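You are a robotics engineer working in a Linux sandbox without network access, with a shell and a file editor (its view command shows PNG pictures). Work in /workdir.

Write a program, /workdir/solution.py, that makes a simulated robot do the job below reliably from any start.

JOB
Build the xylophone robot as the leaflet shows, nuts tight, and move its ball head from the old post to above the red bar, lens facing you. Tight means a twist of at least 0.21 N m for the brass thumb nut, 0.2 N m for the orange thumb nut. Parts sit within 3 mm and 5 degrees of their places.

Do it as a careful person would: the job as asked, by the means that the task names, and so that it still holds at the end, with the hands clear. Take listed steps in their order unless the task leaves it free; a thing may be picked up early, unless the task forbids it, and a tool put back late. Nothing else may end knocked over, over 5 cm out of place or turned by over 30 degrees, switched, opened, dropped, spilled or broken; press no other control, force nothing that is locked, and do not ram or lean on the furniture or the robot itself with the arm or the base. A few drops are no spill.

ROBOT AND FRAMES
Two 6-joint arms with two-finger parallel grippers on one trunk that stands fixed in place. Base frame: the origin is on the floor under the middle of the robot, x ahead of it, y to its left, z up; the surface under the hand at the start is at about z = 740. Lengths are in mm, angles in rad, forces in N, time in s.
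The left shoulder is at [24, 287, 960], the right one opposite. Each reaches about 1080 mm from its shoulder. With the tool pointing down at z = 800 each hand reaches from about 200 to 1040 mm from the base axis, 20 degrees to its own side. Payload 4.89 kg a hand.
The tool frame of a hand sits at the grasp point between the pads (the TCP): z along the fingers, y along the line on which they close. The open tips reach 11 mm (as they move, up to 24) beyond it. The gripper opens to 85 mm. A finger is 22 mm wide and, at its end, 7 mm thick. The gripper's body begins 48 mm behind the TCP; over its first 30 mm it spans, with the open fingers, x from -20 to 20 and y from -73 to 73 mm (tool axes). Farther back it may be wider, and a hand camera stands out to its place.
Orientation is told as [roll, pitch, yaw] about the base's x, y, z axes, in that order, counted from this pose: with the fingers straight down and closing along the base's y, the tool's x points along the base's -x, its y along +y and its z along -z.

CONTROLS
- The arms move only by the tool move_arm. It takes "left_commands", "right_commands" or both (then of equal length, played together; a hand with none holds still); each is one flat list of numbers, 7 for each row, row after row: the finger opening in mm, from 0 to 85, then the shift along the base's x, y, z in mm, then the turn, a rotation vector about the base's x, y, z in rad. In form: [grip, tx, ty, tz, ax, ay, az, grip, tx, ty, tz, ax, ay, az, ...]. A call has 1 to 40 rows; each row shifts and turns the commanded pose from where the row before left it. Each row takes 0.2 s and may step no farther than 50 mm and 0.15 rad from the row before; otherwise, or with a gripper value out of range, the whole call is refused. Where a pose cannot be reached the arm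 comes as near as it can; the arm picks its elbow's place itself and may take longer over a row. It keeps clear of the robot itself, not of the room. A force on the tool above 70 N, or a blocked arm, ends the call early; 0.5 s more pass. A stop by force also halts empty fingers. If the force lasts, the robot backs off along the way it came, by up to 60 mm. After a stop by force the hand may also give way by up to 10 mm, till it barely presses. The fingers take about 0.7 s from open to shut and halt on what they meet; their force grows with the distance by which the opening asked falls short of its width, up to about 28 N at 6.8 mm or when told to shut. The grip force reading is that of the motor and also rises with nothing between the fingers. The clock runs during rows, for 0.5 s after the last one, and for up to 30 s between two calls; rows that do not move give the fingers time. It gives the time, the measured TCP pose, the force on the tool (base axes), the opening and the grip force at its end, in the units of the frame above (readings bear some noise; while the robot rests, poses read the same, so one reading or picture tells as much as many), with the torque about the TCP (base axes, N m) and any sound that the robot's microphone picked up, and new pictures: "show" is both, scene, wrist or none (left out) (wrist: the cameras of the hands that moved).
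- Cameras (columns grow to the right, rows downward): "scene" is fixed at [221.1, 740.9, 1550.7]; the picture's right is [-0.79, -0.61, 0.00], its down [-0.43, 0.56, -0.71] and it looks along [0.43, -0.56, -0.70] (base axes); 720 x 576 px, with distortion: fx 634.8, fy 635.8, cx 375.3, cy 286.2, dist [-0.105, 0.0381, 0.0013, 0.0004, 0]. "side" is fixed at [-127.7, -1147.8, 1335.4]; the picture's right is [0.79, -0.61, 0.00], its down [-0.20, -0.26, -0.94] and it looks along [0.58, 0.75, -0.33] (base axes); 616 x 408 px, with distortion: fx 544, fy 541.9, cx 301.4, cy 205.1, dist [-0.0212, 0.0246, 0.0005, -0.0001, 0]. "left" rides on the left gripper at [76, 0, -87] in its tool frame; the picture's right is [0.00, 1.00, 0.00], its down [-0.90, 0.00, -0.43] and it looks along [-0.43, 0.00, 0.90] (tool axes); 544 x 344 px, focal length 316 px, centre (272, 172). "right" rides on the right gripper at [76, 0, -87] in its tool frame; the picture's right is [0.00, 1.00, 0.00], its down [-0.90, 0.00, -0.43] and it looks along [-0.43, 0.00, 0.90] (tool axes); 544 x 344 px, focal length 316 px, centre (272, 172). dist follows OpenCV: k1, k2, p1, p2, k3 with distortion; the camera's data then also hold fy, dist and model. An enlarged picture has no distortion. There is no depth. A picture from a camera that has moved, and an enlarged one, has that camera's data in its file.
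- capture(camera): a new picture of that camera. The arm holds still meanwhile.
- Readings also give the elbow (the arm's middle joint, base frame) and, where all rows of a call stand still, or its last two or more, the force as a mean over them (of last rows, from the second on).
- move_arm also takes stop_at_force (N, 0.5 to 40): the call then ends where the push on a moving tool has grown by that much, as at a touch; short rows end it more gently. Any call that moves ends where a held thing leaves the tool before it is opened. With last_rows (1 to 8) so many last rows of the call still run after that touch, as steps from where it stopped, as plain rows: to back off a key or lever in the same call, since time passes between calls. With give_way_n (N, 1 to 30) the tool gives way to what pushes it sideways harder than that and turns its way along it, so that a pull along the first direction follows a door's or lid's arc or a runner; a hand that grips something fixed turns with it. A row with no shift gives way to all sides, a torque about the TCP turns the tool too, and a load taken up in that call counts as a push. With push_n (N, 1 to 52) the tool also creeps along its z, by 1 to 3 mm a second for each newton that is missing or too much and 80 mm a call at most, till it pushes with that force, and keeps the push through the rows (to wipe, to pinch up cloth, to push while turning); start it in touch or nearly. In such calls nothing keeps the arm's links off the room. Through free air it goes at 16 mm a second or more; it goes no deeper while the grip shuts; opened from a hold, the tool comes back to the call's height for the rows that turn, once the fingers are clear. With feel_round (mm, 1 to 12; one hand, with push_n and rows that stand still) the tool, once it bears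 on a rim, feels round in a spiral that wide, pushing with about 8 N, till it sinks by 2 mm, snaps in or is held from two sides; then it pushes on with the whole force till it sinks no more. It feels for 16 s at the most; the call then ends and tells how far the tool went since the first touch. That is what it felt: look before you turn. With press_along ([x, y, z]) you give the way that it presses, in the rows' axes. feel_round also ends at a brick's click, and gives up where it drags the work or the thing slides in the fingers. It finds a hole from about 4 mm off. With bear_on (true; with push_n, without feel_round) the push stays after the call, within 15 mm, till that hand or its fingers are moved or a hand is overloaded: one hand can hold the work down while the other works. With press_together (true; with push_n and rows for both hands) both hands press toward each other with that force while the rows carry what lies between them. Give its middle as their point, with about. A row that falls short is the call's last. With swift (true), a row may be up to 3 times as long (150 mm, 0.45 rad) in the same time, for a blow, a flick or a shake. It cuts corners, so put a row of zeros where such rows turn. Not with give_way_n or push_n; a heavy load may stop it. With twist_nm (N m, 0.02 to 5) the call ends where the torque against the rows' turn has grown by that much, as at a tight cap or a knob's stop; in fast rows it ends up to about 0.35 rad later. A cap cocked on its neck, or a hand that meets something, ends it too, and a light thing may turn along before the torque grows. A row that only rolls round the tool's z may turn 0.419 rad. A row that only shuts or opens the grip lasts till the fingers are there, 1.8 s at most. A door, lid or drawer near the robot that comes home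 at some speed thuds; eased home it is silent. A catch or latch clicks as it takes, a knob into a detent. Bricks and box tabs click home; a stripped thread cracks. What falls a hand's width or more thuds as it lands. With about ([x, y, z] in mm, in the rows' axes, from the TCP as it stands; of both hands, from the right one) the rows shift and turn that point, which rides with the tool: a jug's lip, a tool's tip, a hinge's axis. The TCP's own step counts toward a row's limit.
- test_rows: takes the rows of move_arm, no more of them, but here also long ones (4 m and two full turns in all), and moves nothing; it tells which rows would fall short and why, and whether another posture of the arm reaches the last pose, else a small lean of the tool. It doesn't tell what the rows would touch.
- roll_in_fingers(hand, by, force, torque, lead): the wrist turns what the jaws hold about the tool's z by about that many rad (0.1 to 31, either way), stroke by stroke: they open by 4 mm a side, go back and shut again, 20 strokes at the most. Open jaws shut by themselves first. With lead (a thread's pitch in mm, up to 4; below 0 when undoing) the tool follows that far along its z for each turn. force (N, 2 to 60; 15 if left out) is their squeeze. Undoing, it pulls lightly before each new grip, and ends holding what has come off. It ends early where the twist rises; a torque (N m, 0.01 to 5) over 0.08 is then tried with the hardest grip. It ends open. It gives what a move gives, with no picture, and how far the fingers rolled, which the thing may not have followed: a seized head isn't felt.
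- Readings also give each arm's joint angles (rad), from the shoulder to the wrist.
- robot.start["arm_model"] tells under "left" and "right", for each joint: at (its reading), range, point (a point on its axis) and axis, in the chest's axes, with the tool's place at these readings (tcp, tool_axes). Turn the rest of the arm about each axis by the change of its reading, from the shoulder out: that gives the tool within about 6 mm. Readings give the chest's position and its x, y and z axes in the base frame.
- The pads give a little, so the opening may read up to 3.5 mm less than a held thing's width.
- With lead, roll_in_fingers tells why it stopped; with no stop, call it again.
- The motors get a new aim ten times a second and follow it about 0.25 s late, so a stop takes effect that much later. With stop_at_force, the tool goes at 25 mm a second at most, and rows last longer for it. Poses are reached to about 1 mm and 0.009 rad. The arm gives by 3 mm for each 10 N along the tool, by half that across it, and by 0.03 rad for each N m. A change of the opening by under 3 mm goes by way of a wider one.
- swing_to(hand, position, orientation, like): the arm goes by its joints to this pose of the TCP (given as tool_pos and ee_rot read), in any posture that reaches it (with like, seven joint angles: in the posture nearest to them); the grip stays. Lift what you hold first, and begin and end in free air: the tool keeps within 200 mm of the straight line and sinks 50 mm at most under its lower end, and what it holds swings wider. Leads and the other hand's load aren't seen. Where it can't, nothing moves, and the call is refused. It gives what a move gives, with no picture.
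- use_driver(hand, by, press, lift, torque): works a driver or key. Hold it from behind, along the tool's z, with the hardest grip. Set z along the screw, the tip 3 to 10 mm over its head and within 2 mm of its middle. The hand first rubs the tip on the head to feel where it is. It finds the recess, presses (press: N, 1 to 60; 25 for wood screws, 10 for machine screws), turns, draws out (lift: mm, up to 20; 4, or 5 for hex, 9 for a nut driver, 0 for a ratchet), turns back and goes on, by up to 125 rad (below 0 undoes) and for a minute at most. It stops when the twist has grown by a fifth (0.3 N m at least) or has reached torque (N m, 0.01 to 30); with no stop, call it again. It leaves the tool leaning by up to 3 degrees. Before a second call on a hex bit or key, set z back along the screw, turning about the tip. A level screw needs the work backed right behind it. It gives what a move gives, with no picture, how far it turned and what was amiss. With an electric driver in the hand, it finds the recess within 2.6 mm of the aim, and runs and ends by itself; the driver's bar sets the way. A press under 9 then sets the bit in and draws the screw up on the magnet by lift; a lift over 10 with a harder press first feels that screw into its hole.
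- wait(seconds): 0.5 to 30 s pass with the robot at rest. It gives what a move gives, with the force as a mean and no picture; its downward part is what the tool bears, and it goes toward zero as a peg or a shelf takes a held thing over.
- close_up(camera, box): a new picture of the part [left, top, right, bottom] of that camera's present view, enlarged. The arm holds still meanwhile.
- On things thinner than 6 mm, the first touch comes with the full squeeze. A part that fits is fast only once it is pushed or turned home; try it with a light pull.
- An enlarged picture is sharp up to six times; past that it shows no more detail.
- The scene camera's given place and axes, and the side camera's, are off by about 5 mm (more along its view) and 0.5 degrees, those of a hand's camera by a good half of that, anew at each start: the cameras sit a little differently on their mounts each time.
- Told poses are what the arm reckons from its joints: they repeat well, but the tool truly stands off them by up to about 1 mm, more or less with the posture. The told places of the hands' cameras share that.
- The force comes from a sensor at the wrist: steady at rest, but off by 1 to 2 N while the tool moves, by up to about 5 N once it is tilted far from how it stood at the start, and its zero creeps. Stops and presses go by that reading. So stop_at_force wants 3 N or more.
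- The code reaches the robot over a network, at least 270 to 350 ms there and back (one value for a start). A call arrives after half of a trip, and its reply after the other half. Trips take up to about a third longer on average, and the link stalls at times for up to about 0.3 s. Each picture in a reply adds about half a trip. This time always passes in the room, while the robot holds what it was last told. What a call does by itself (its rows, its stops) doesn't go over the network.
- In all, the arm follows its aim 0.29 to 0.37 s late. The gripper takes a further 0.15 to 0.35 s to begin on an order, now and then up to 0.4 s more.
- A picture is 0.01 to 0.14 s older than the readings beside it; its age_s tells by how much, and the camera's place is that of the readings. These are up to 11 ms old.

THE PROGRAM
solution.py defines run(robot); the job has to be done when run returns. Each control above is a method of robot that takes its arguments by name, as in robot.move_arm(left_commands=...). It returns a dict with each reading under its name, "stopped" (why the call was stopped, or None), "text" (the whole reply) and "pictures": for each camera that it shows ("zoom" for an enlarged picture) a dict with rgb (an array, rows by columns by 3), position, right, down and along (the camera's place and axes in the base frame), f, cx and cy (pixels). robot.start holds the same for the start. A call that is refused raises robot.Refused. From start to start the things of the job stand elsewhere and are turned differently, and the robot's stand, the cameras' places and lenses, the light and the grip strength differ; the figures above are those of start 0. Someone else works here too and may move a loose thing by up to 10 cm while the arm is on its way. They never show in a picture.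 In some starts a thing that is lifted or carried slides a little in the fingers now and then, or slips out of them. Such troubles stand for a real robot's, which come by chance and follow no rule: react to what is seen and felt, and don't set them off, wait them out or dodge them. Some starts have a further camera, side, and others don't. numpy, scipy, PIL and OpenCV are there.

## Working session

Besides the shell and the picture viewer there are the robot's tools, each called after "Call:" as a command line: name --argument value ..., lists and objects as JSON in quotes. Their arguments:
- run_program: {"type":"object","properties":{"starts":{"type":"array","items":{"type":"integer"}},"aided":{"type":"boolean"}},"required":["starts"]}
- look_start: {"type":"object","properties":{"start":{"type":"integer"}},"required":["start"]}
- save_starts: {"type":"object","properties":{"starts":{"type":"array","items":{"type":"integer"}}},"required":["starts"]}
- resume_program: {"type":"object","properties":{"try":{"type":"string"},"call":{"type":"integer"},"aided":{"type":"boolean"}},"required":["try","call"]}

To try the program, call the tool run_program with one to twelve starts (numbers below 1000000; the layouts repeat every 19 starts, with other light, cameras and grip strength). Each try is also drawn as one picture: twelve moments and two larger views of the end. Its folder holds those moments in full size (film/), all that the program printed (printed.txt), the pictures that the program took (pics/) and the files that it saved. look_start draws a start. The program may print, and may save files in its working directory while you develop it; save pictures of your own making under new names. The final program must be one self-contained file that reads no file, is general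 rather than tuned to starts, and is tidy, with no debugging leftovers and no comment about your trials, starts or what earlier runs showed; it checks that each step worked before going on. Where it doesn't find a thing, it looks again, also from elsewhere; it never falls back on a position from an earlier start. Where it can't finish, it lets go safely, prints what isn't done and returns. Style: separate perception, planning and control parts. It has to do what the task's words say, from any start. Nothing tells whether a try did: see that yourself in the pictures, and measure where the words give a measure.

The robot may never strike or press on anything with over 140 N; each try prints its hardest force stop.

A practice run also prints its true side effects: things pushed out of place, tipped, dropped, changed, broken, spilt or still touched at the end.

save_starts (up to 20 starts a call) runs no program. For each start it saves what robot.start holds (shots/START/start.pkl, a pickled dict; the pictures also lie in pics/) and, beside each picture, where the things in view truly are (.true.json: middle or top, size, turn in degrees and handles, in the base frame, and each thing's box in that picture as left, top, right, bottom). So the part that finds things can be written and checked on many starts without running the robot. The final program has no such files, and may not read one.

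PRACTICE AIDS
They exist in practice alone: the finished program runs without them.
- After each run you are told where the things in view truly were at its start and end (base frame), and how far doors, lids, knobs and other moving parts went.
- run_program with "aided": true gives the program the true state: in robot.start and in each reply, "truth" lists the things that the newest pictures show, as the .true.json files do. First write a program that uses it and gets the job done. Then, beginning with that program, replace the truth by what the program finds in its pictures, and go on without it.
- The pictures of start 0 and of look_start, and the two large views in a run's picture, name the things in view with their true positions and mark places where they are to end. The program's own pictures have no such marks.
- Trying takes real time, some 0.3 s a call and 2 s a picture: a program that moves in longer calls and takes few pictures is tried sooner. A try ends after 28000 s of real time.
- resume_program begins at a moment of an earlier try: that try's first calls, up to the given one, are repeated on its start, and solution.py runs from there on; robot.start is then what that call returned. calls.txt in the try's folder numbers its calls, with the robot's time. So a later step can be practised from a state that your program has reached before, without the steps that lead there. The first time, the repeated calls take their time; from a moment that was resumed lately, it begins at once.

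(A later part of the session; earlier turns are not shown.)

```bash
cd /workdir; cat dev/src/5_planning.py
```

```text
# ======================================================================================
# Planning
# ======================================================================================

DOWN = np.diag([-1.0, 1.0, -1.0, 1.0])


def tool_pose(place, yaw=0.0, pitch=0.0):
    """At no yaw and pitch the fingers point down and the camera is on the robot's side."""
    return pose(place, yaw, pitch) @ DOWN


@functools.lru_cache(None)
def hand_skin(opening):
    return np.r_[fingers(opening).skin(4), HAND_BACK.skin(12)]


class Reach:
    """The poses that one arm can take."""

    def __init__(self, side, shoulder, scene, missed):
        self.sign, self.shoulder, self.scene = (1 if side == "left" else -1), shoulder, scene
        self.missed = missed  # poses that the arm has fallen short of

    def wrist(self, place, along):
        """The axis of the wrist's middle joint, and how far the arm is stretched."""
        point = place - 242 * along - self.shoulder
        offset = np.arcsin(133 / max(133, np.hypot(*point[:2])))
        azimuth = np.arctan2(point[1], point[0]) + self.sign * offset
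        x, y = -np.sin(azimuth), np.cos(azimuth)
        normal, axis = np.array([x, y, 0]), np.array([[0, 0, y], [0, 0, -x], [-y, x, 0]]) @ along
        axis /= norm(axis)
        return axis, norm(point + 100 * axis - normal * (normal @ point))

    def roll(self, T):
        axis = self.wrist(T[:3, 3], T[:3, 2])[0]
        return np.arctan2(axis @ T[:3, 1], axis @ T[:3, 0])

    def crossing(self, T):
        """How far the wrist is from the shoulder, toward the robot's other side."""
        return self.sign * (self.shoulder - T[:3, 3] + 242 * T[:3, 2])[1]

    def allows(self, T, leeway=0.0):
        """Whether the pose is well within the joints' ranges, with the wrist clear of things."""
        axis, stretch = self.wrist(T[:3, 3], T[:3, 2])
        joint = T[:3, 3] - 242 * T[:3, 2] + 100 * axis
        room = 100 if joint[2] > 260 else min(joint[2], self.scene.gap(joint[None], enough=100))
        return (290 - 60 * leeway < stretch < 805 + 6 * leeway and room > 95 - 20 * leeway
                and abs(self.roll(T)) < 2.92 + 0.08 * leeway
                and self.crossing(T) < 680 + 50 * leeway
                and (leeway or not any(is_near(T, other, 40) for other in self.missed)))

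    def between(self, A, B, shares):
        """Poses on the straight way from A to B that keep the last joint within its range."""
        poses, rolls = [], (self.roll(A), self.roll(B))
        for share in shares:
            mixed = A + share * (B - A)
            place, along = mixed[:3, 3], unit(mixed[:3, 2])
            unrolled = from_axes(place, np.cross(along, self.wrist(place, along)[0]), along)
            poses.append(unrolled @ pose(yaw=-rolls[0] - share * (rolls[1] - rolls[0])))
        return poses

    def steps(self, A, B, length, angle):
        """The way from A to B in steps of at most this length and angle."""
        count = int(max(norm(B[:3, 3] - A[:3, 3]) / length, norm(turn_between(A, B)) / angle)) + 1
        for _ in range(4):
            poses = self.between(A, B, np.arange(1, count + 1) / count)
            widest = max(norm(turn_between(*pair)) for pair in zip([A] + poses, poses))
            if widest <= angle:
                break
            count = int(count * min(4, widest / angle)) + 1
        return poses


class Scene:
    """All that is known to stand on the table."""

    def __init__(self):
        self.bodies = [Body("xylophone", np.eye(4), fixed=True)]
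        self.clue = None  # where a part was last known to be that has gone missing

    def loose(self, kind=None):
        return [body for body in self.bodies if not body.fixed and kind in (None, body.kind)]

    def lose(self, body):
        """Forgets a part that is not as it seemed, so that it is looked for again."""
        if body in self.bodies:
            self.bodies.remove(body)
        self.clue = body.middle

    def gap(self, points, skip=(), enough=30.0):
        """The least distance from the points to any thing or to the wall behind the table."""
        low, high = points.min(0), points.max(0)
        least = min(enough, TABLE[1, 0] + 25 - high[0])
        for body in self.bodies:
            shape, middle = body.shape, body.middle
            if body in skip or norm(middle - middle.clip(low, high)) > shape.radius + least:
                continue
            local = apply(inv(body.T), points)
            near = (abs(local - shape.middle) < np.ptp(shape.corners, axis=0) / 2 + enough).all(1)
            if near.any():
                least = min(least, shape.distance(local[near]).min())
        return least


def plan_route(scene, reach, skin, start, goal, margin=12.0):
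    """Tool poses that lead from start to goal with the skin's points clear of everything.

    Longer ways go high enough to pass over loose parts that are not where they were seen.
    """
    def gap(T):
        points = apply(T, skin)
        return min(scene.gap(points), points[:, 2].min())

    known, ends = {}, [(T[:3, 3], gap(T) - 1.5) for T in (start, goal)]

    def needed(T):
        """The margin, or less near an end of the way that is closer to things itself."""
        return min(margin, *(there + max(0, norm(T[:3, 3] - place) - 60) / 4
                             + norm(T[:2, 3] - place[:2]) / 8 for place, there in ends))

    def is_clear(A, B):
        key = A.tobytes() + B.tobytes()
        if key not in known:
            poses = reach.steps(A, B, 10, 0.08)
            known[key] = (all(reach.allows(T, leeway=1) for T in poses[len(poses) // 8:])
                          and all(gap(T) > needed(T) for T in poses[::-3] + poses))
        return known[key]

    def exits(T, height):
        """Ways from a pose up to a height, each with its drawback."""
        rise = max(0, height - T[2, 3])
        toward = unit((reach.shoulder - T[:3, 3]) * [1, 1, 0])
        ways = [(pull / 2, [shifted(T, rise * Z + pull * toward)]) for pull in (0, 70, 180)]
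        if rise > 40:
            half = backed_off(T, rise / 2)
            ways += [(20 + pull / 2, [half, shifted(half, rise / 2 * Z + pull * toward)])
                     for pull in (0, 90)]
        return ways

    low, high = sorted((start[2, 3], goal[2, 3]))
    if norm((goal - start)[:2, 3]) > 30:
        low = max(low, 68 - min((skin @ T[2, :3]).min() for T in (start, goal)))
        high = max(low, high)
    routes = []
    for height in [low, high, *np.arange(high + 25, 400, 35)]:
        pairs = itertools.product(exits(start, height), exits(goal, height))
        for (cost, up), (more, down) in pairs:
            route = [start, *up, *down[::-1], goal]
            length = sum(norm(B[:3, 3] - A[:3, 3]) for A, B in zip(route, route[1:]))
            routes.append((length + height + cost + more, route))
    for _, route in sorted(routes, key=by_cost):
        legs = [(A, B) for A, B in zip(route, route[1:]) if not np.allclose(A, B)]
        if all(is_clear(*leg) for leg in legs):
            return [leg[1] for leg in legs]
    return None


def viewpoints(scene, reach, skin, target, distance, yaw=0.0, pitch=0.0, row=120):
    """Free tool poses, the nearest to the wished one first, that show target in a picture row."""
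    ray = unit(np.array([0, (row - PICTURE[1] / 2) / FOCAL, 1]))
    in_tool = apply(CAMERA_MOUNT, distance * ray)
    changes = grid(span(3.0, 0.5), span(0.6, 0.15))
    for more_yaw, more_pitch in sorted(changes, key=lambda c: abs(c[0]) + 2.5 * abs(c[1])):
        T = tool_pose(target, yaw + more_yaw, pitch + more_pitch) @ pose(-in_tool)
        points = apply(T, skin)
        if reach.allows(T) and min(scene.gap(points), points[:, 2].min()) > 20:
            yield T


HOVER = 65  # how far back from its grasp the hand stops to look
Grasp = namedtuple("Grasp", "cost tool width opening")
Plan = namedtuple("Plan", "cost arm body grasp goal is_final")


def by_cost(option):
    return option[0]


def backed_off(tool, by):
    return shifted(tool, -by * tool[:3, 2])


def lean_of(tool):
    return np.arccos(np.clip(-tool[2, 2], -1, 1))


def strain(reach, tool):
    stretch = reach.wrist(tool[:3, 3], tool[:3, 2])[1]
    excess = max(0, stretch - 760, 400 - stretch, reach.crossing(tool) - 590)
    return stretch / 300 + excess / 25 + 0.3 * abs(reach.roll(tool))


def hand_gap(scene, tool, opening, skip):
    """The least distance of the hand from the table and from all things but one."""
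    points = apply(tool, hand_skin(opening))
    return scene.gap(points, [skip], 12) if points[:, 2].min() > 1.5 else -1.0


def nip_poses(body, nip, leans, offsets):
    """Tool poses that hold a body at a nip, each with its drawback."""
    across, point = body.T[:3, :3] @ nip.axis, apply(body.T, nip.point)
    if abs(across[2]) > 0.55:
        return
    for y, lean, dip, offset in itertools.product((across, -across), leans, (7, 4, 2), offsets):
        cos, sin = np.cos(lean), np.sin(lean)
        aside = (11 - dip / (cos + abs(sin))) * np.clip(lean / 0.5, -1, 1) + offset
        if abs(aside) < 8.5:
            behind_tip = (dip - 11 * abs(sin) + aside * sin) / cos
            in_tool = np.array([-aside, 0, fingertip(nip.width) - max(behind_tip, 2)])
            upright = from_axes(point, y, unit(y * y[2] - Z))
            cost = nip.cost + 4 * abs(lean) + 8 * abs(y[2]) + (7 - dip) ** 2 / 3 + abs(offset) / 2
            yield upright @ pose(pitch=lean) @ pose(-in_tool), cost


def free_grasps(scene, body, tool, width, cost):
    """The grasps at a tool pose whose open fingers come down clear of everything."""
    for play in (14, 7):
        opening = int(min(85, width + play))
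        hand = apply(inv(body.T) @ tool, hand_skin(opening))
        gap = hand_gap(scene, tool, opening, body)
        if gap > 1.5:
            gap = min(gap, *(hand_gap(scene, backed_off(tool, by), opening, body)
                             for by in (15, 35, HOVER)))
        if gap > 1.5 and body.shape.distance(hand).min() > 1.5:
            yield Grasp(cost + max(0, 9 - gap) ** 2 / 12 + (14 - play) / 5, tool, width, opening)
        if gap > 9:
            return


def plan_grasps(scene, arm, body, nips, leans=(0,), offsets=(0,)):
    """Yields the grasps of a body that an arm can reach, the best first."""
    reach, now, ready = arm.reach, arm.tool, []
    options = [(cost + strain(reach, tool) + 0.4 * norm(turn_between(now, tool)), tool, nip.width)
               for nip in nips for tool, cost in nip_poses(body, nip, leans, offsets)]
    for cost, tool, width in sorted(options, key=by_cost):
        while ready and ready[0].cost < cost:
            yield ready.pop(0)
        if reach.allows(tool) and reach.allows(backed_off(tool, HOVER)):
            ready = sorted([*ready, *free_grasps(scene, body, tool, width, cost)], key=by_cost)
    yield from ready


def can_put(scene, reach, body, tool, width, way, entry, leeway=0.0):
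    """Whether the hand can bring a body to this pose of the tool, let go and leave."""
    poses = tool, shifted(tool, -(entry + 12) * way), backed_off(tool, HOVER)
    return (all(reach.allows(T, leeway) for T in poses)
            and all(hand_gap(scene, T, int(width + 8), body) > 1 for T in poses))


def spins(kind, goal):
    return [goal] if KIT[kind].repeats else [goal @ pose(yaw=yaw) for yaw in span(PI, PI / 12)]


def plan_fitting(scene, arm, body, step, goal, *freedom):
    """The best way for an arm to take an upright body straight to its goal."""
    options, reach = [], arm.reach
    nips = [nip for nip in KIT[body.kind].nips if nip.firm and body.T[2, 2] > 0.95]
    for grasp in itertools.islice(plan_grasps(scene, arm, body, nips, *freedom), 60):
        for spun in spins(body.kind, goal):
            tool = spun @ inv(body.T) @ grasp.tool
            if lean_of(tool) < step.lean - 0.02 and reach.allows(tool):
                cost = grasp.cost + strain(reach, tool) + 1 + tool[0, 0]
                options.append((Plan(cost, arm, body, grasp, spun, True), tool))
    for plan, tool in sorted(options, key=lambda option: option[0].cost):
        if can_put(scene, reach, body, tool, plan.grasp.width, step.way, step.entry):
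            return plan
    return None


def free_places(scene, reaches, body):
    """Poses on the open table, in easy reach and near the body, each with its drawback."""
    def is_handy(place):
        T = tool_pose(place)
        return all(330 < reach.wrist(place, -Z)[1] < 720 and reach.crossing(T) < 610
                   and reach.allows(T) for reach in reaches)

    spots = at_height(grid(np.arange(-380, 100, 30.0), np.arange(-420, 560, 30.0)), 0)
    spots = spots[[is_handy(spot + 30 * Z) for spot in spots]]
    room = [scene.gap(spot[None] + 5 * Z, [body], body.shape.radius + 65) for spot in spots]
    spots = spots[np.argsort(norm(spots - body.middle, axis=1) / 10 - room)][:4]
    return [(k, pose(spot, yaw)) for k, spot in enumerate(spots) for yaw in span(PI, PI / 4)[1:]]


def can_right(scene, reach, body, goal):
    """Whether the hand could lean in from the top of a body that lies on its side at this pose."""
    place, yaw = apply(goal, body.shape.middle) + 25 * Z, np.arctan2(goal[1, 2], goal[0, 2])
    return any(reach.allows(T) and reach.allows(backed_off(T, HOVER + 20))
               and hand_gap(scene, T, 50, body) > 1
               for T in (tool_pose(place, yaw, 0.8), tool_pose(place, yaw + PI, -0.8)))


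def plan_setting_down(scene, reach, body, held, width, places, liked, budget=np.inf):
    """Where to set down a body that is at this pose in the tool, as upright and as liked as can be.

    A link may be left leaning so far that it tips over onto its underside, and a nut or the
    collar a few mm over the table, if the fingertips touch first.
    """
    across, options = held[1, :3], []
    ups, hand = KIT[body.kind].rests, apply(inv(held), hand_skin(int(width + 8)))
    if not KIT[body.kind].repeats and abs(across[2]) < 0.5:
        ups = [Z, unit(np.cross(across, Z)), unit(np.cross(Z, across)), *ups[2:]]
    elif body.kind.endswith("link"):
        ups = ups + [unit(0.8 * Z + side) for side in (Y, -Y)] + [unit(Z + X), unit(Z - X)]
    for up in ups:
        rise = max(0, (body.shape.corners @ up).min() - (hand @ up).min() + 1.6)
        lean = np.arccos(np.clip(-up @ held[2, :3], -1, 1))
        no_gain = up[2] < min(0.9, body.T[2, 2] + 0.5)
        least = 20 * norm(up - Z) + rise + 2 * lean + 40 * no_gain
        if least > budget or lean > 1.1 or rise > (6 if body.shape.radius < 20 else 0):
            continue
        rest = resting(body.shape, up)
        for drawback, place in places:
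            goal = place @ rest
            tool = shifted(goal @ inv(held), rise * Z)
            drawback += KIT[body.kind].repeats * norm((liked - goal)[:3, :3]) / 2
            options.append((least + drawback + strain(reach, tool), goal, tool))
    for cost, goal, tool in sorted(options, key=by_cost):
        if (cost < budget and can_put(scene, reach, body, tool, width, -Z, 0)
                and (abs(goal[2, 2]) > 0.5 or can_right(scene, reach, body, goal))):
            return cost, goal
    return None


def plan_regrasp(scene, arms, arm, body, goal):
    """The best way for an arm to take a body to an open place, and to right it if it lies.

    If the goal is too far for this arm, the place is one that the arm nearest to it reaches too.
    """
    plan, reach, over_goal = None, arm.reach, tool_pose(goal[:3, 3] + 160 * Z)
    nearest = min((other.reach for other in arms), key=lambda other: strain(other, over_goal))
    places = free_places(scene, [reach] if reach.allows(over_goal) else [reach, nearest], body)
    for grasp in plan_grasps(scene, arm, body, KIT[body.kind].nips, span(1.05, 0.15), span(5, 5)):
        budget = plan.cost - grasp.cost - 6 if plan else np.inf
        if budget < (2 if body.T[2, 2] > -0.5 else 30):
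            break
        held = inv(grasp.tool) @ body.T
        found = plan_setting_down(scene, reach, body, held, grasp.width, places, goal, budget)
        if found:
            plan = Plan(grasp.cost + found[0] + 4, arm, body, grasp, found[1], False)
    return plan


def plan_taking(scene, arms, bodies, step, goal):
    """Which of the bodies to take for a step, with which arm, how, and where to."""
    def rank(plan):
        nearness = norm(plan.body.middle - plan.arm.tool[:3, 3]) / 60
        return plan.cost + min(nearness, 4) + 40 * max(0, 0.55 - plan.body.sureness)

    def is_poor(plans):
        return not any(plan and (plan.grasp.cost < 7 or plan.body.moved) for plan in plans)

    pairs = list(itertools.product(arms, bodies))
    plans = [plan_regrasp(scene, arms, arm, body, goal) for arm, body in pairs if body.askew]
    if any(plans):
        return min(filter(None, plans), key=rank)
    plans = [plan_fitting(scene, *pair, step, goal) for pair in pairs]
    if is_poor(plans) and not step.thread:
        plans += [plan_fitting(scene, *pair, step, goal, span(0.3, 0.15), span(5, 5))
                  for pair in pairs]
    if is_poor(plans):
        plans += [plan_regrasp(scene, arms, *pair, goal) for pair in pairs]
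    return min(filter(None, plans), key=rank, default=None)


def plan_step(scene, arms, step, goal):
    """Parts that lie askew go first, by way of the open table, where their pose is certain."""
    bodies = scene.loose(step.kind)
    return (plan_taking(scene, arms, [body for body in bodies if body.askew], step, goal)
            or plan_taking(scene, arms, [body for body in bodies if not body.askew], step, goal))
```

```bash
cd /workdir; cat dev/src/6_control.py
```

```text
# ======================================================================================
# Control
# ======================================================================================

PUSH = 9  # N; a part slides in the fingers when it is pushed much harder
GIVE = 0.3  # mm that the arm gives along the tool for each N
TIGHT = 0.3  # N m that a nut has to take
TIGHTER = 0.4  # N m of a last short turn, for a margin; a weak grip may slip before that
TORQUE_STOP = "torque asked for"


class Setback(Exception):
    """A step did not work out; it may be tried again."""


class Arm:
    """One arm with its gripper and camera, commanded in the bench frame."""

    def __init__(self, robot, side, scene):
        self.robot, self.side, self.scene = robot, side, scene
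        self.reply = robot.start
        self.frame = np.eye(4)  # the bench frame, as this arm finds it in the robot's frame
        self.mount = np.eye(4)  # how the camera truly sits, from where it is told to
        self.bias = np.zeros(3)  # from the tool's reading to where the camera's data put it
        self.aim = self.sensed()  # the commanded pose, in the robot's frame
        self.grip = float(self.opening)
        self.load = None  # the held Body, with its pose in the tool's frame
        self.width = 0  # the opening at which it was gripped
        self.parked = False
        self.missed = []  # poses that it has fallen short of

    def read(self, name):
        return np.array(self.reply[f"{self.side}_{name}"], float)

    def sensed(self):
        return pose(self.read("tool_pos") + self.bias, *self.read("ee_rot")[::-1]) @ DOWN

    @property
    def tool(self):
        return inv(self.frame) @ self.sensed()

    @property
    def reach(self):
        start = self.robot.start
        shoulder = np.add(start["chest position"], start["arm_model"][self.side]["point"][0])
        return Reach(self.side, apply(inv(self.frame), shoulder), self.scene, self.missed)

    @property
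    def opening(self):
        return int(np.clip(round(float(self.read("gripper_width"))), 0, 85))

    @property
    def skin(self):
        held = [apply(self.load.T, self.load.shape.skin(4))] if self.load else []
        return np.concatenate([hand_skin(max(self.opening, int(self.grip)))] + held)

    def play(self, poses, **options):
        """Moves through the poses, one row each; tells why the move was stopped, if it was."""
        self.parked, before = False, self.tool
        for first in range(0, len(poses), 40):
            path = [self.aim] + [self.frame @ T for T in poses[first:first + 40]]
            rows = [float(number) for A, B in zip(path, path[1:])
                    for number in (self.grip, *(B - A)[:3, 3], *turn_between(A, B))]
            self.reply = self.robot.move_arm(**{f"{self.side}_commands": rows}, **options)
            stopped = self.reply["stopped"]
            self.aim = self.sensed() if stopped or "push_n" in options else path[-1]
            if self.load and (self.opening < 0.7 * self.width or "left the" in str(stopped)):
                self.give_up_load(before)
            if stopped:
                return stopped
        return None

    def give_up_load(self, before):
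        """Notes where the held part was lost, on the way from an earlier pose of the tool."""
        kind, self.load = self.load.kind, None
        back = (before - self.tool)[:3, 3]
        self.scene.clue = self.tool[:3, 3] + back * min(0.5, 130 / (norm(back) + 1))
        self.set_grip(min(85, self.width + 8))
        raise Setback(f"the {kind} slipped out of the fingers")

    def move(self, *goals, step=42, **options):
        poses = [inv(self.frame) @ self.aim]
        for goal in goals:
            poses += self.reach.steps(poses[-1], goal, step, 0.12) + [goal]
        return self.play(poses[1:-1], **options)

    def stand(self, rows, **options):
        return self.play([inv(self.frame) @ self.aim] * rows, **options)

        self.grip = float(opening)
        self.stand(3)

    def travel(self, goal):
        self.settle()
        for margin in (12, 4):
            route = plan_route(self.scene, self.reach, self.skin, self.tool, goal, margin)
            if route is not None:
                break
        else:
            raise Setback("there is no free way for the hand")
        stopped = self.move(*route, step=26 if self.load else 42) if route else None
        if stopped:
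            raise Setback(f"the arm was stopped on its way ({stopped})")
        if not is_near(self.tool, goal, 8, 0.06):
            self.missed.append(goal)
            raise Setback("the arm fell short of where it was to go")

    def park(self):
        if not self.parked:
            self.travel(inv(self.frame) @ tool_pose((430, 620 * self.reach.sign, 1120)))
        self.parked = True

    def view_of(self, picture, skip=()):
        told = inv(self.frame) @ told_pose(picture)
        tool = told @ inv(CAMERA_MOUNT)
        blockers = [(fingers(self.opening), tool)]
        blockers += [(body.shape, body.T) for body in self.scene.bodies
                     if body.fixed and body not in skip]
        if self.load and self.load not in skip:
            blockers.append((self.load.shape, tool @ self.load.T))
        return View(picture, told @ self.mount, tool, blockers)

    def picture(self, at=None, radius=None):
        """The camera's whole view, or an enlargement of what is within a radius of a point."""
        if at is None:
            picture = self.robot.capture(camera=self.side)["pictures"][self.side]
        else:
            local = apply(inv(self.tool @ CAMERA_MOUNT), at)
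            depth = max(local[2], 30)
            half = PICTURE / 2 * np.clip(2 * radius * FOCAL / depth / PICTURE[1], 1 / 6, 0.999)
            middle = np.clip(PICTURE / 2 + FOCAL * local[:2] / depth, half, PICTURE - half)
            box = [float(edge) for edge in np.r_[middle - half, middle + half]]
            picture = self.robot.close_up(camera=self.side, box=box)["pictures"]["zoom"]
        self.bias += (told_pose(picture) @ inv(CAMERA_MOUNT) - self.sensed())[:3, 3] / 2
        return picture

    def settle(self):
        """In free air, takes the pose that the tool has come to as the commanded one."""
        self.aim = shifted(self.aim, (self.sensed() - self.aim)[:3, 3])
        if norm(turn_between(self.aim, self.sensed())) > 0.008:
            self.aim = self.sensed()

    def face(self, target, distance, **wishes):
        """Takes the camera to where it has the target in view, and gives its picture."""
        options = viewpoints(self.scene, self.reach, self.skin, target, distance, **wishes)
        for T in itertools.islice(options, 4):
            with contextlib.suppress(Setback):
                self.travel(T)
                return self.picture()
        raise Setback("there is no place to look from")

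    def register(self, picture):
        """Takes up the small error that the arm has in its present posture."""
        base = self.scene.bodies[0]
        fit = refine(base.shape, base.T, [self.view_of(picture, [base])], (1, 1, 0.4, 0, 0, 0),
                     reaches=(2, 1.2, 0.7))
        if fit.support > 0.5 and fit.seen > 80:
            self.frame = self.frame @ fit.T

    def check_load(self):
        """Measures how the held part sits in the fingers now."""
        load = self.load
        picture = self.picture(apply(self.tool, load.middle), load.shape.radius + 12)
        fit = fit_in_hand(load, self.view_of(picture, [load]), self.opening)
        if fit.support > 0.5:
            load.T = fit.T
        return fit.support > 0.5

    def take(self, body, grasp):
        """Comes down on a part from above its grasp, grips it and lifts it."""
        self.grip = float(grasp.opening)
        top = apply(body.T, body.shape.corners)[:, 2].max()
        above = np.clip(top + 30 - grasp.tool[2, 3], 15, HOVER)
        self.move(backed_off(grasp.tool, above))
        self.settle()
        if self.move(grasp.tool, step=5, stop_at_force=5):
            if norm((self.tool - grasp.tool)[:3, 3]) > 2.5:
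                self.move(backed_off(grasp.tool, HOVER))
                self.scene.lose(body)
                raise Setback(f"the fingers met something on the way to the {body.kind}")
            self.move(backed_off(self.tool, 1.5))
        self.set_grip(0)
        if abs(self.opening - grasp.width) > 3.5:
            self.set_grip(grasp.opening)
            self.move(backed_off(grasp.tool, HOVER))
            self.scene.lose(body)
            raise Setback(f"the fingers did not close on the {body.kind}")
        self.scene.bodies.remove(body)
        self.load, self.width = Body(body.kind, inv(self.tool) @ body.T), self.opening
        self.load.T[1, 3] = (inv(grasp.tool) @ body.T)[1, 3]
        if body.thread:
            self.screw(-1, body.thread, 2 * TIGHTER)
            self.set_grip(0)
        free = shifted(self.tool if body.thread else grasp.tool, body.exit)
        self.move(free, backed_off(free, 25), step=15)

    def let_go(self):
        """Opens the fingers and draws them back; gives the part as it was left."""
        body, self.load = Body(self.load.kind, self.tool @ self.load.T), None
        self.scene.bodies.append(body)
        self.set_grip(self.opening + 8)
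        self.move(backed_off(self.tool, 20), backed_off(self.tool, HOVER), step=20)
        return body

    def lower(self):
        """Lowers the held part, if any, until it touches, and lets go; gives it as it was left."""
        if not self.load:
            return None
        height = lowest(self.load.shape, self.tool @ self.load.T)
        self.settle()
        self.move(shifted(self.tool, -(height + 4) * Z), step=3, stop_at_force=3)
        return self.let_go()

    def set_down(self, goal):
        """Puts the held part on the table."""
        self.travel(shifted(goal @ inv(self.load.T), 30 * Z))
        self.check_load()
        self.move(shifted(goal @ inv(self.load.T), 15 * Z))
        body = self.lower()
        body.T, body.moved = goal, True
        if not lies_flat(body.kind, goal):
            self.scene.lose(body)

    def press(self, way, left_to_go, **options):
        """Pushes the held part on along a way for as long as it goes, and eases off again."""
        way_for_robot = [float(x) for x in self.frame[:3, :3] @ way]
        for _ in range(4):
            before = left_to_go()
            self.stand(8, push_n=PUSH, press_along=way_for_robot, **options)
            if before - left_to_go() < 4 or left_to_go() < -1.5 or "feel_round" in options:
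                break
        give = GIVE * (0.5 + 0.5 * abs(way @ self.tool[:3, 2]))
        self.move(shifted(self.tool, -(PUSH - 2) * give * way))
        self.aim = self.sensed()

    def insert(self, step, goal):
        """Feels the held part into its place, or else draws it out again; tells if it went in."""
        def standing_out():
            return (goal - self.tool @ self.load.T)[:3, 3] @ way

        def draw_out(clearance):
            self.move(shifted(self.tool, (standing_out() - step.entry - clearance) * way), step=5)

        enough = step.entry - 2.5 if step.thread else 2.5
        tool, way = goal @ inv(self.load.T), step.way
        sideways = way[2] == 0
        self.settle()
        # A level push that misses its hole would tip the carriage over, so the hole is felt for.
        for rise in (0, 2, -2, 4, -4) if sideways else (0,):
            self.move(shifted(tool, rise * Z - (step.entry + 4) * way), step=10)
            self.move(shifted(tool, rise * Z + 2 * way), step=4 - sideways, stop_at_force=4)
            if not sideways or standing_out() < step.entry - 8:
                break
            draw_out(4)
        else:
            return False
        if standing_out() > 0.5:
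            self.press(way, standing_out, give_way_n=1.5)
        if standing_out() > enough and not sideways:
            self.press(way, standing_out, feel_round=3)
            self.press(way, standing_out, give_way_n=1.5)
        self.check_load()
        if -3 < standing_out() < enough:
            return True
        draw_out(14)
        return False

    def true_up(self, step, goal):
        """Uses the seated part's play to offset its parent's, and to turn the head straight."""
        astray = (goal - step.place)[:3, 3] * [1, 1, 0]
        if norm(astray) > 1.2 and not step.thread:
            self.move(shifted(self.tool, -0.9 * unit(astray)))
        for _ in range(3):
            seated = self.tool @ self.load.T
            turn = turn_between(seated, goal)[2]
            if step.kind != "head" or abs(turn) < 0.02:
                return
            self.move(seated @ pose(yaw=turn) @ inv(self.load.T))
            self.check_load()

    def roll(self, angle, pitch, torque):
        """Turns a nut by up to this angle, or for a minute; tells what stopped it, if anything."""
        self.reply = self.robot.roll_in_fingers(
            hand=self.side, by=angle, lead=pitch if angle > 0 else -pitch, torque=torque)
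        self.aim = self.sensed()
        return self.reply["stopped"] or ""

    def screw(self, sense, pitch, torque):
        """Turns a nut along its thread until something stops it; tells what did."""
        return next(filter(None, (self.roll(31 * sense, pitch, torque) for _ in range(6))), "")

    def tighten(self, pitch):
        """Turns the held nut down and leaves it; tells whether it took the torque."""
        self.load = None
        stopped = self.screw(1, pitch, TIGHT)
        if TORQUE_STOP in stopped and TORQUE_STOP not in self.roll(1, pitch, TIGHTER):
            stopped = self.screw(1, pitch, TIGHT)
        self.grip = float(self.opening)
        self.move(backed_off(self.tool, HOVER), step=20)
        return TORQUE_STOP in stopped
```

```bash
cd /workdir; cat dev/src/7_job.py
```

```text
# ======================================================================================
# The job
# ======================================================================================

SURVEY = {
    "left": [(40, 90), (150, 450), (-70, 450), (-290, 430), (-290, 60)],
    "right": [(40, -20), (150, -310), (-70, -310), (-290, -290)],
}
CALIBRATION = [(400, 0, 0), (215, 0, 0), (225, 1.4, 0), (225, 0, 0.35), (225, -1.4, 0),
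               (225, 0, -0.45)]  # distance, yaw and pitch


class Builder:
    def __init__(self, robot):
        self.robot, self.scene = robot, Scene()
        self.arms = [Arm(robot, side, self.scene) for side in ("left", "right")]
        self.built = {"xylophone": self.scene.bodies[0]}

    def use(self, arm):
        """Gets the other arm out of this one's way."""
        for other in self.arms:
            if other is not arm:
                other.park()
        return arm

    def find_bench(self):
        """A first guess of where the xylophone stands, by its red bar."""
        pictures = [self.robot.start["pictures"][arm.side] for arm in self.arms]
        places = [(arm, x, y * arm.reach.sign) for x in (520, 680, 400) for y in (130, 350)
                  for arm in self.arms]
        while pictures or places:
            if not pictures:
                arm, x, y = places.pop(0)
                arm.move(tool_pose((x, y, 1130)))
                pictures.append(arm.picture())
            picture = pictures.pop()
            frame = find_red_bar(View(picture, told_pose(picture), None, []), 740)
            if frame is not None:
                return frame
        raise Setback("the xylophone is not to be seen")

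    def calibrate_arm(self, arm):
        target = np.array([-40, 85 + 55 * arm.reach.sign, 40])
        for nearer in (0, 20):
            views = [arm.view_of(arm.face(target, distance - nearer, yaw=yaw, pitch=pitch),
                                 self.scene.bodies[:1]) for distance, yaw, pitch in CALIBRATION]
            arm.frame, arm.mount, support = calibrate(views, arm.frame, arm.mount)
            if support > 0.65:
                return
        raise Setback("the pictures do not fit the xylophone")

    def overview(self, arm, **wishes):
        return [(arm, self.use(arm).face(np.r_[place, 0], 430, **wishes))
                for place in SURVEY[arm.side]]

    def get_to_know_the_table(self):
        frame = self.find_bench()
        head, leaflet = Body("head", HEAD_AT_START, True), Body("leaflet", pose((60, 60, 0)), True)
        self.scene.bodies += [head, leaflet]
        shots = []
        for arm in self.arms:
            arm.frame = frame
        for arm in self.arms[::-1]:
            self.use(arm).set_grip(85)
            self.calibrate_arm(arm)
            shots += self.overview(arm)
        views = [arm.view_of(picture, [head, leaflet]) for arm, picture in shots]
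        leaflet.T = find_leaflet([views[0], views[len(SURVEY["right"])]]).T
        head.T = follow(head, views, 3, PI).T
        review(self.scene, [arm.view_of(picture) for arm, picture in shots], table_points(3))

    def look_at(self, place, distance, turn=0.0):
        """Views of a place from three sides."""
        arm = self.use(min(self.arms, key=lambda arm: norm(arm.reach.shoulder - place)))
        return [arm.view_of(arm.face(place, distance, yaw=yaw + turn, pitch=pitch))
                for yaw, pitch in ((-1.2, -0.3), (0, 0.3), (1.2, -0.3))]

    def bear_out(self, guess, turn):
        """Takes a close look at what may be a fallen part, and adds it to the scene if it is."""
        views = self.look_at(guess.middle, 220, turn)
        spots = spots_around(guess.middle, 10 + guess.shape.radius / 2)
        found = find_fallen(self.scene, ways_to_lie(guess.kind), views, spots)
        if found and found[0].sureness > 0.42:
            found[0].examined = True
            self.scene.bodies.append(found[0])
            return True
        return False

    def search(self, kind, turn):
        """Looks for a missing part, first where it was last, and then all over the table."""
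        clue, self.scene.clue, ruled_out = self.scene.clue, None, []
        rests = ways_to_lie(kind)
        likely = [rest for rest in rests if lies_flat(*rest)]
        for place in [None] if clue is None else [clue * [1, 1, 0], None]:
            if place is None:
                shots = [shot for arm in self.arms for shot in self.overview(arm, yaw=turn)]
                views, near = [arm.view_of(picture) for arm, picture in shots], table_points(3)
            else:
                views, near = self.look_at(place, 380, turn), spots_around(place, 200)
            for some, spots, least in ((likely, table_points(3), 0.38), (rests, near, 0.25)):
                for guess in find_fallen(self.scene, some, views, spots)[:3]:
                    if guess.sureness > least and not any(overlap(guess, x) for x in ruled_out):
                        if self.bear_out(guess, turn):
                            return
                        ruled_out.append(guess)

    def goal_of(self, step):
        """The step's place, moved along with the play that its parent has taken up."""
        play = self.built[step.parent].T @ inv(PLACES[step.parent])
        return shifted(step.place, apply(play, step.place[:3, 3]) - step.place[:3, 3])

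    def pick_up(self, step):
        """Takes a part for the step once a look from just above it has borne the plan out."""
        looked_at = None
        for _ in range(8):
            plan = plan_step(self.scene, self.arms, step, self.goal_of(step))
            if plan is None:
                raise Setback(f"no {step.kind} is seen that the hands can take")
            arm, body, hover = self.use(plan.arm), plan.body, backed_off(plan.grasp.tool, HOVER)
            if looked_at is body and is_near(hover, arm.tool, 25):
                arm.take(body, plan.grasp)
                return plan
            arm.grip, looked_at = float(plan.grasp.opening), body
            arm.travel(hover)
            review(self.scene, [arm.view_of(arm.picture())], spots_around(body.middle, 110))
            if body not in self.scene.bodies or (body.sureness < 0.55 and not body.examined):
                self.scene.lose(body)
                raise Setback(f"the {step.kind} is not as it was seen")
        raise Setback(f"no firm plan is found for the {step.kind}")

    def remeasure(self, body, arm, picture):
        """Takes up the play that a built part has on its seat."""
        fit = refine(body.shape, body.T, [arm.view_of(picture, [body])],
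                     (0.3, 0.3, 0, 0, 0, 0.015), body.T, (3, 2, 1.2, 0.7, 0.5))
        if fit.support > 0.6:
            body.T = fit.T

    def fit_part(self, step, plan):
        """Takes the held part to its place and puts it in."""
        arm, spin = plan.arm, inv(self.goal_of(step)) @ plan.goal
        for _ in range(4):
            tool = self.goal_of(step) @ spin @ inv(arm.load.T)
            arm.travel(shifted(tool, -(step.entry + 14) * step.way))
            picture = arm.picture()
            arm.register(picture)
            if step.parent != "xylophone":
                self.remeasure(self.built[step.parent], arm, picture)
            goal = self.goal_of(step) @ spin
            if not arm.check_load():
                break
            tool = goal @ inv(arm.load.T)
            if lean_of(tool) > step.lean:
                break
            if not can_put(self.scene, arm.reach, None, tool, arm.opening, step.way, step.entry, 1):
                break
            if arm.insert(step, goal):
                arm.true_up(step, goal)
                return goal
        raise Setback(f"the {step.name} did not go in")

    def confirm(self, step, arm, goal, is_fast):
        """Looks whether the part that the hand has left sits in its place."""
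        body, views = Body(step.kind, goal, fixed=True), []
        self.scene.bodies.append(body)
        for tolerance, yaw, pitch in ((1.5, None, None), (2.2, -0.6, -0.45), (2.8, 0.9, -0.3)):
            if views:
                arm.face(body.middle, 210, yaw=yaw, pitch=pitch)
            arm.register(arm.picture())
            views.append(arm.view_of(arm.picture(body.middle, body.shape.radius + 15), [body]))
            fit = fit_in_place(step.kind, goal, step.way, views)
            if step.kind == "carriage":
                fit = fit._replace(T=likeliest_twin(step.kind, fit.T, views))
            if (is_fast and fit.support > 0.55 and norm((fit.T - goal)[:3, 3]) < tolerance
                    and norm(turn_between(goal, fit.T)) < 0.07):
                body.T = shifted(fit.T, (goal - fit.T)[2, 3] * Z)
                self.built[step.name] = body
                return
        if fit.support > 0.55:
            body.T, body.fixed, body.askew, body.thread = fit.T, False, True, step.thread
            body.exit = ((goal - fit.T)[:3, 3] @ step.way - step.entry - 6) * step.way
            raise Setback(f"the {step.name} is not fast in its place")
        self.scene.lose(body)
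        raise Setback(f"the {step.name} is not seen in its place")

    def clear_hand(self, arm):
        """Sets down whatever the hand holds."""
        if arm.load:
            body = Body(arm.load.kind, arm.tool @ arm.load.T)
            found = plan_setting_down(self.scene, arm.reach, body, arm.load.T, arm.opening,
                                      free_places(self.scene, [arm.reach], body), body.T)
            if found:
                arm.set_down(found[1])
            else:
                self.scene.lose(arm.lower())

    def attempt(self, step):
        plan = self.pick_up(step)
        arm = plan.arm
        if not plan.is_final:
            return arm.set_down(plan.goal)
        goal = self.fit_part(step, plan)
        if step.thread:
            return self.confirm(step, arm, goal, arm.tighten(step.thread))
        self.scene.bodies.remove(arm.let_go())
        return self.confirm(step, arm, goal, True)

    def do(self, step):
        for body in self.scene.bodies:
            if body.kind == step.kind and body not in self.built.values():
                body.fixed = False
        for number in range(12):
            try:
                for arm in self.arms:
                    self.clear_hand(arm)
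                if sum(body.kind == step.kind for body in self.scene.bodies) < KIT[step.kind].count:
                    self.search(step.kind, 0.4 * ((number + 1) % 3 - 1))
                self.attempt(step)
            except Setback as setback:
                print(setback)
            if step.name in self.built:
                return
        raise Setback(f"giving up on the {step.name}")

    def withdraw(self):
        """Lets go of whatever is held, and takes both hands away."""
        for arm in sorted(self.arms, key=lambda arm: arm.parked):
            for action in (self.clear_hand, Arm.lower, Arm.park):
                try:
                    action(arm)
                except (Setback, self.robot.Refused) as trouble:
                    print(trouble)


def run(robot):
    builder = Builder(robot)
    try:
        builder.get_to_know_the_table()
        for step in STEPS:
            builder.do(step)
    except (Setback, robot.Refused) as trouble:
        print(trouble)
    builder.withdraw()
    undone = [step.name for step in STEPS if step.name not in builder.built]
    print("not done: " + ", ".join(undone) if undone else "the xylophone robot is built")
```

```bash
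cd /workdir; cat dev/src/3_perception.py
```

```text
# ======================================================================================
# Perception: pictures, and how shapes are fitted to them
# ======================================================================================

HEADINGS = 8  # edge directions told apart
Fit = namedtuple("Fit", "T support seen")


def told_pose(picture):
    axes = np.column_stack([picture[name] for name in ("right", "down", "along")])
    return nudge(np.r_[picture["position"], Rotation.from_matrix(axes).as_rotvec()])


def heading_of(normals):
    return np.round(np.arctan2(normals[:, 1], normals[:, 0]) * HEADINGS / PI).astype(int) % HEADINGS


def as_bytes(shares):
    return np.uint8(255 * shares + 0.5)


@functools.lru_cache(None)
def table_points(step):
    return at_height(grid(*(np.arange(low, high, step) for low, high in TABLE.T)), 0)


class View:
    """A picture, the pose of its camera, and the known shapes that may hide things in it."""

    def __init__(self, picture, camera, tool, blockers):
        self.rgb, self.camera, self.tool, self.blockers = picture["rgb"], camera, tool, blockers
        self.told = told_pose(picture)
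        self.focal = picture["f"]
        self.centre = np.array([picture["cx"], picture["cy"]]) - 0.5
        self.size = np.array(self.rgb.shape[1::-1])
        self.smooth = cv2.GaussianBlur(self.rgb.astype(np.float32), (0, 0), 0.7)
        self.grain = np.median(norm(np.diff(self.smooth, axis=1), axis=2))
        self.familiar = np.zeros((0, 3))  # rows, columns and headings of edges to overlook
        self._edge_maps, self._paint_maps = {}, {}

    @property
    def eye(self):
        return self.camera[:3, 3]

    def local(self, points):
        return (points - self.eye) @ self.camera[:3, :3]

    def project(self, points):
        local = self.local(points)
        return self.centre + self.focal * local[..., :2] / np.maximum(local[..., 2:], 1)

    def on_level(self, pixels, z):
        """Where the rays of these pixels meet the height z."""
        rays = at_height((pixels - self.centre) / self.focal, 1) @ self.camera[:3, :3].T
        return self.eye + rays * (z - self.eye[2]) / rays[:, 2:]

    def grain_size(self, point):
        """The width of a pixel at this point."""
        return max(self.local(point)[2], 1) / self.focal

    def depth(self):
        """For each pixel, how far it is to the nearest blocker."""
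        depth = np.full(self.size[::-1] // 2, 1e4, np.float32)
        pixels = grid(*(2 * np.arange(n) + 0.5 for n in depth.shape))[:, ::-1]
        rays = at_height((pixels - self.centre) / self.focal, 1).reshape(*depth.shape, 3)
        for shape, T in self.blockers:
            relative = inv(T) @ self.camera
            for hull, planes in zip(shape.solids, shape.faces):
                corners = self.project(apply(T, hull.points)) / 2
                low = np.clip(corners.min(0) - 1, 0, self.size // 2).astype(int)
                high = np.clip(corners.max(0) + 2, 0, self.size // 2).astype(int)
                window = np.s_[low[1]:high[1], low[0]:high[0]]
                gain = rays[window] @ (planes[:, :3] @ relative[:3, :3]).T + 1e-9
                crossing = -(planes[:, :3] @ relative[:3, 3] + planes[:, 3]) / gain
                enter = np.where(gain < 0, crossing, 0).max(2)
                hit = (enter > 0) & (enter < np.where(gain > 0, crossing, 1e4).min(2))
                depth[window] = np.where(hit, np.minimum(depth[window], enter), depth[window])
        return cv2.erode(depth, np.ones((3, 3)))

    def shows(self, points):
        pixels, distance = self.project(points), self.local(points)[:, 2]
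        inside = ((pixels > 3) & (pixels < self.size - 4)).all(1) & (distance > 30)
        u, v = (pixels.clip(0, self.size - 1) / 2).astype(int).T
        return inside & (distance < self.depth[v, u] + 2 + 6 * distance / self.focal)

    def outline(self, shape, T, step):
        """The edge points that this view shows of a shape, and their normals in the picture."""
        points, tangents = shape.outline(apply(inv(T), self.eye), step)
        placed = apply(T, points)
        along = self.project(placed + 0.1 * tangents @ T[:3, :3].T) - self.project(placed)
        shown = self.shows(placed)
        return points[shown], unit(along[shown] + 1e-9)[:, ::-1] * [1, -1]

    def overlook(self, things):
        """Makes this view blind to the edges of known shapes, given with their poses."""
        edges = [(apply(T, points), normals) for shape, T in things
                 for points, normals in [self.outline(shape, T, 1.0)]]
        points, normals = (np.concatenate(column) for column in zip(*edges))
        self.familiar = np.column_stack([self.project(points)[:, ::-1], heading_of(normals)])
        self._edge_maps = {}
        return self

    def edge_map(self, shrink):
        """For each heading, how edge-like each pixel of the shrunk picture is, as a byte."""
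        if shrink not in self._edge_maps:
            image = cv2.GaussianBlur(self.smooth, (0, 0), 0.4 * shrink)[::shrink, ::shrink]
            image = np.log(image + 25)
            du, dv = (cv2.Sobel(image, -1, *order, scale=1 / 8) for order in ((1, 0), (0, 1)))
            slopes = np.array([norm(du * np.cos(a) + dv * np.sin(a), axis=2)
                               for a in np.arange(HEADINGS) * PI / HEADINGS], np.float32)
            floor = 1.5 * np.median(slopes)
            edges = (slopes - 1.5 * np.roll(slopes, HEADINGS // 2, 0) - floor).clip(0)
            edges /= edges + floor + 0.015
            familiar = (self.familiar / [shrink, shrink, 1]).round().astype(int)
            for down, right, turn in grid(*[range(-2, 3)] * 2, range(-1, 2)):
                rows, columns, headings = (familiar + [down, right, turn]).T
                edges[headings % HEADINGS, rows.clip(0, len(du) - 1),
                      columns.clip(0, len(du.T[0]) - 1)] = 0
            spread = [cv2.blur(cv2.dilate(layer, np.ones((3, 3))), (3, 3)) for layer in edges]
            self._edge_maps[shrink] = as_bytes((np.array(spread) * 2 + edges) / 3)
        return self._edge_maps[shrink]

    def pixels_of(self, points, shifts, shrink=1):
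        """Rows and columns, in the shrunk picture, of the points moved by each of the shifts."""
        x, y, z = (np.add.outer(a, b, dtype=np.float32) for a, b in
                   zip((shifts @ self.camera[:3, :3]).T, self.local(points).T))
        zoom, centre = np.float32(self.focal / shrink) / z, self.centre / shrink + 0.5
        last = (self.size - 1) // shrink
        return ((y * zoom + float(centre[1])).astype(int).clip(0, last[1]),
                (x * zoom + float(centre[0])).astype(int).clip(0, last[0]))

    def scores(self, shape, T, shifts, coarseness):
        """How well the picture's edges bear out a shape at T moved by each of the shifts."""
        points, normals = self.outline(shape, T, round(max(2, shape.radius / 10)))
        if len(points) < 12:
            return np.zeros(len(shifts))
        shrink = max(1, round(coarseness / 2 / self.grain_size(apply(T, shape.middle))))
        rows, columns = self.pixels_of(apply(T, points), shifts, shrink)
        edges = self.edge_map(shrink)[heading_of(normals), rows, columns]
        return edges.sum(1) / 255 / (len(points) + 6)

    def tint(self):
        """Each pixel's colour against the table's, in the terms of COLOURS."""
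        red, green, blue = np.log(self.smooth + 8).transpose(2, 0, 1)
        tint = np.dstack([red - green, blue - green, green])
        table = table_points(8)
        table = table[self.shows(table)]
        samples = tint[self.pixels_of(table, np.zeros((1, 3)))][0] if len(table) > 20 else tint[::8]
        samples = samples.reshape(-1, 3)
        bluest = samples[samples[:, 1] - samples[:, 0] >= np.median(samples[:, 1] - samples[:, 0])]
        return np.float16(tint - np.median(bluest, axis=0))

    def paint(self, colours):
        """How well each pixel suits any of these colours, as a byte."""
        if colours not in self._paint_maps:
            misses = [np.square(np.square((self.tint - np.float32(middle)) / np.float32(spread)))
                      for middle, spread in map(COLOURS.get, colours)]
            glare = (self.smooth.min(2) > 215) & ("pale" in colours or "steel" in colours)
            suiting = np.exp(-np.sum(misses, axis=3).min(0))
            self._paint_maps[colours] = as_bytes(np.maximum(suiting, glare))
        return self._paint_maps[colours]

    def way_to_paint(self, kind, points):
        """How far each point is, across the view, from anything in the colour of a kind of part."""
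        bare = np.all([self.paint(coat.colours) < 128 for coat in KIT[kind].coats], axis=0)
        ways = cv2.distanceTransform(np.uint8(bare), cv2.DIST_L2, 3)
        pixels = self.pixels_of(points, np.zeros((1, 3)))
        return ways[pixels][0] * self.local(points)[:, 2] / self.focal

    def colour_shares(self, kind, T, shifts):
        """How much of a part at T, moved by each of the shifts, is seen in its own colours.

        Its top counts for half, as its sides may be in deep shade.
        """
        toward = unit(self.eye - shifts.mean(0) - apply(T, SHAPES[kind].middle))
        points = SHAPES[kind].surface(T[2, :3], toward @ T[:3, :3])
        rows, columns = self.pixels_of(apply(T, points), shifts)
        depth = np.add.outer(shifts @ self.camera[:3, 2], self.local(apply(T, points))[:, 2])
        shown, shares = self.depth[rows // 2, columns // 2] > depth - 8, np.ones(len(shifts))
        for colours, low, high in KIT[kind].coats:
            coated = (low < points[:, 2]) & (points[:, 2] < high)
            if coated.sum() > 4:
                suiting = (self.paint(colours)[rows, columns] * shown) @ np.float32(coated / 255)
                in_view = (1.0 * shown @ coated).clip(0.8 * coated.sum())
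                shares = np.minimum(shares, suiting / in_view)
        return shares

    def nearest_edges(self, pixels, normals, reach):
        """For each pixel, the offset along its normal of the likeliest edge, or nan."""
        steps = span(reach + 1.5, 0.5)
        tangents = normals[:, ::-1] * [1, -1]
        profile = 0
        for side in (-1.5, 0, 1.5):
            spots = (pixels + side * tangents)[:, None] + steps[:, None] * normals[:, None]
            profile += cv2.remap(self.smooth, spots.astype(np.float32), None, cv2.INTER_CUBIC,
                                 borderMode=cv2.BORDER_REPLICATE) / 3
        slope = norm(profile[:, 2:] - profile[:, :-2], axis=2)
        before, here, after, steps = slope[:, :-2], slope[:, 1:-1], slope[:, 2:], steps[2:-2]
        peaks = (here > before) & (here >= after) & (here > 1.5 + 1.5 * self.grain)
        merit = np.where(peaks, np.sqrt(here) * np.exp(-0.5 * (steps / reach) ** 2), 0)
        best = np.arange(len(pixels)), merit.argmax(1)
        bend = np.minimum(before[best] - 2 * here[best] + after[best], -1e-6)
        offsets = steps[best[1]] + 0.25 * (before[best] - after[best]) / bend
        return np.where(merit[best] > 0, offsets, np.nan)

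    def matches(self, shape, T, reach):
        """Model points with the picture's edge points and normals, found within reach mm."""
        size = self.grain_size(apply(T, shape.middle))
        points, normals = self.outline(shape, T, 1.0 if size < 0.6 else 2.0)
        if not len(points):
            return points, normals, normals, 0
        pixels = self.project(apply(T, points))
        offsets = self.nearest_edges(pixels, normals, max(1.5, reach / size))
        found = np.isfinite(offsets)
        edges = pixels + offsets[:, None] * normals
        return points[found], edges[found], normals[found], len(points)


def refine(shape, T, views, slack, pivot=None, reaches=(2, 1.2, 0.7, 0.5)):
    """Pulls a pose onto the pictures' edges.

    slack tells how far it may be off along and about the axes of pivot, by default its middle.
    """
    start, free = T, np.flatnonzero(slack)
    stiffness = 1 / np.array(slack, float)[free] ** 2
    change, support, seen = np.zeros(6), 0, 0
    pivot = pose(apply(T, shape.middle)) if pivot is None else pivot
    for reach in reaches:
        matches = [view.matches(shape, T, reach) for view in views]
        seen = sum(match[3] for match in matches)
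        for _ in range(3):
            system, pull, support = np.diag(stiffness), stiffness * change[free], 0
            for view, (points, edges, normals, _) in zip(views, matches):
                placed = apply(T, points)
                local, size = view.local(placed), view.grain_size(apply(T, shape.middle))
                errors = ((view.project(placed) - edges) * normals).sum(1)
                slope = np.column_stack([normals, -(normals * local[:, :2]).sum(1) / local[:, 2]])
                slope = (slope * view.focal / local[:, 2:]) @ view.camera[:3, :3].T @ pivot[:3, :3]
                arms = apply(inv(pivot), placed) - change[:3]
                jacobian = np.column_stack([slope, np.cross(arms, slope)])[:, free]
                weights = 1 / (1 + (errors / max(0.5, reach / size / 3)) ** 2)
                weights *= 100 / (len(points) + 30) / (1 + (0.15 / size) ** 2)
                system += jacobian.T @ (weights[:, None] * jacobian)
                pull += jacobian.T @ (weights * errors)
                support += (abs(errors) < max(0.8, 0.45 / size)).sum()
            change[free] -= np.linalg.solve(system, pull)
            T = pivot @ nudge(change) @ inv(pivot) @ start
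    return Fit(T, support / (seen + 5), seen)


def best_of(shape, views, poses, shifts, coarseness):
    """The pose and shift, of those given, that the views bear out best."""
    table = np.array([sum(view.scores(shape, T, shifts, coarseness) for view in views)
                      for T in poses])
    row, column = np.unravel_index(table.argmax(), table.shape)
    return shifted(poses[row], shifts[column])


def turned(shape, T, axis, angles):
    """The poses of a shape turned about its middle."""
    pivot = pose(apply(T, shape.middle))
    return [pivot @ nudge(np.r_[0, 0, 0, angle * axis]) @ inv(pivot) @ T for angle in angles]


def find_red_bar(view, table_height):
    """A first guess of the bench frame, from a view that is placed in the robot's frame."""
    red, green, blue = view.smooth.transpose(2, 0, 1)
    for ratio in (1.9, 1.7, 2.2):
        mask = (red > ratio * green) & (green < 1.4 * blue + 8)
        if not mask.any():
            continue
        mask &= red > 0.65 * np.percentile(red[mask], 85)
        labels = cv2.connectedComponents(mask.astype(np.uint8))[1]
        for label in np.flatnonzero(np.bincount(labels.ravel())[1:] > 150) + 1:
            points = view.on_level(np.argwhere(labels == label)[:, ::-1], table_height + RED_BAR[2])
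            variances, axes = np.linalg.eigh(np.cov(points[:, :2].T))
            width, length = np.sqrt(12 * variances.clip(0))
            if 23 < width < 31 and 94 < length < 108:
                yaw = np.arctan(axes[1, 1] / axes[0, 1])
                return pose(points.mean(0), yaw) @ pose(-RED_BAR)
    return None


def calibrate(views, frame, mount):
    """The bench frame and the camera's error on its mount that best explain views of the base."""
    shape = SHAPES["xylophone"]

    def place_cameras(x):
        new_frame, new_mount = frame @ pose(x[:3], x[3] / 200), mount @ nudge(x[4:10] / scale)
        for view, jitter in zip(views, x[10:].reshape(-1, 3)):
            view.camera = shifted(inv(new_frame) @ view.told @ new_mount, jitter)
        return new_frame, new_mount

    def errors(x):
        place_cameras(x)
        misses = [((view.project(points) - edges) * normals).sum(1)
                  for view, (points, edges, normals, _) in zip(views, matches)]
        robust = np.arcsinh(np.concatenate(misses) / 0.3)
        return np.r_[0.25 * robust, x[:10] / 5, x[10:] / 0.3]

    scale, x = np.array([1, 1, 1, 300, 300, 300]), np.zeros(10 + 3 * len(views))
    place_cameras(x)
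    poses = []
    for view in views:
        T = best_of(shape, [view], [np.eye(4)], grid(span(7, 1), span(7, 1), [0]), 1.5)
        poses.append(refine(shape, T, [view], (3, 3, 3, 0.01, 0.01, 0.02), None, (3, 2, 1, 0.5)).T)
    for _ in range(2):
        matches = [view.matches(shape, T, 0.7) for view, T in zip(views, poses)]
        x = least_squares(errors, x, method="lm").x
        frame_and_mount, poses = place_cameras(x), [np.eye(4)] * len(views)
    support = refine(shape, np.eye(4), views, [0.01] * 3 + [0] * 3, reaches=[0.7]).support
    return (*frame_and_mount, support)
```

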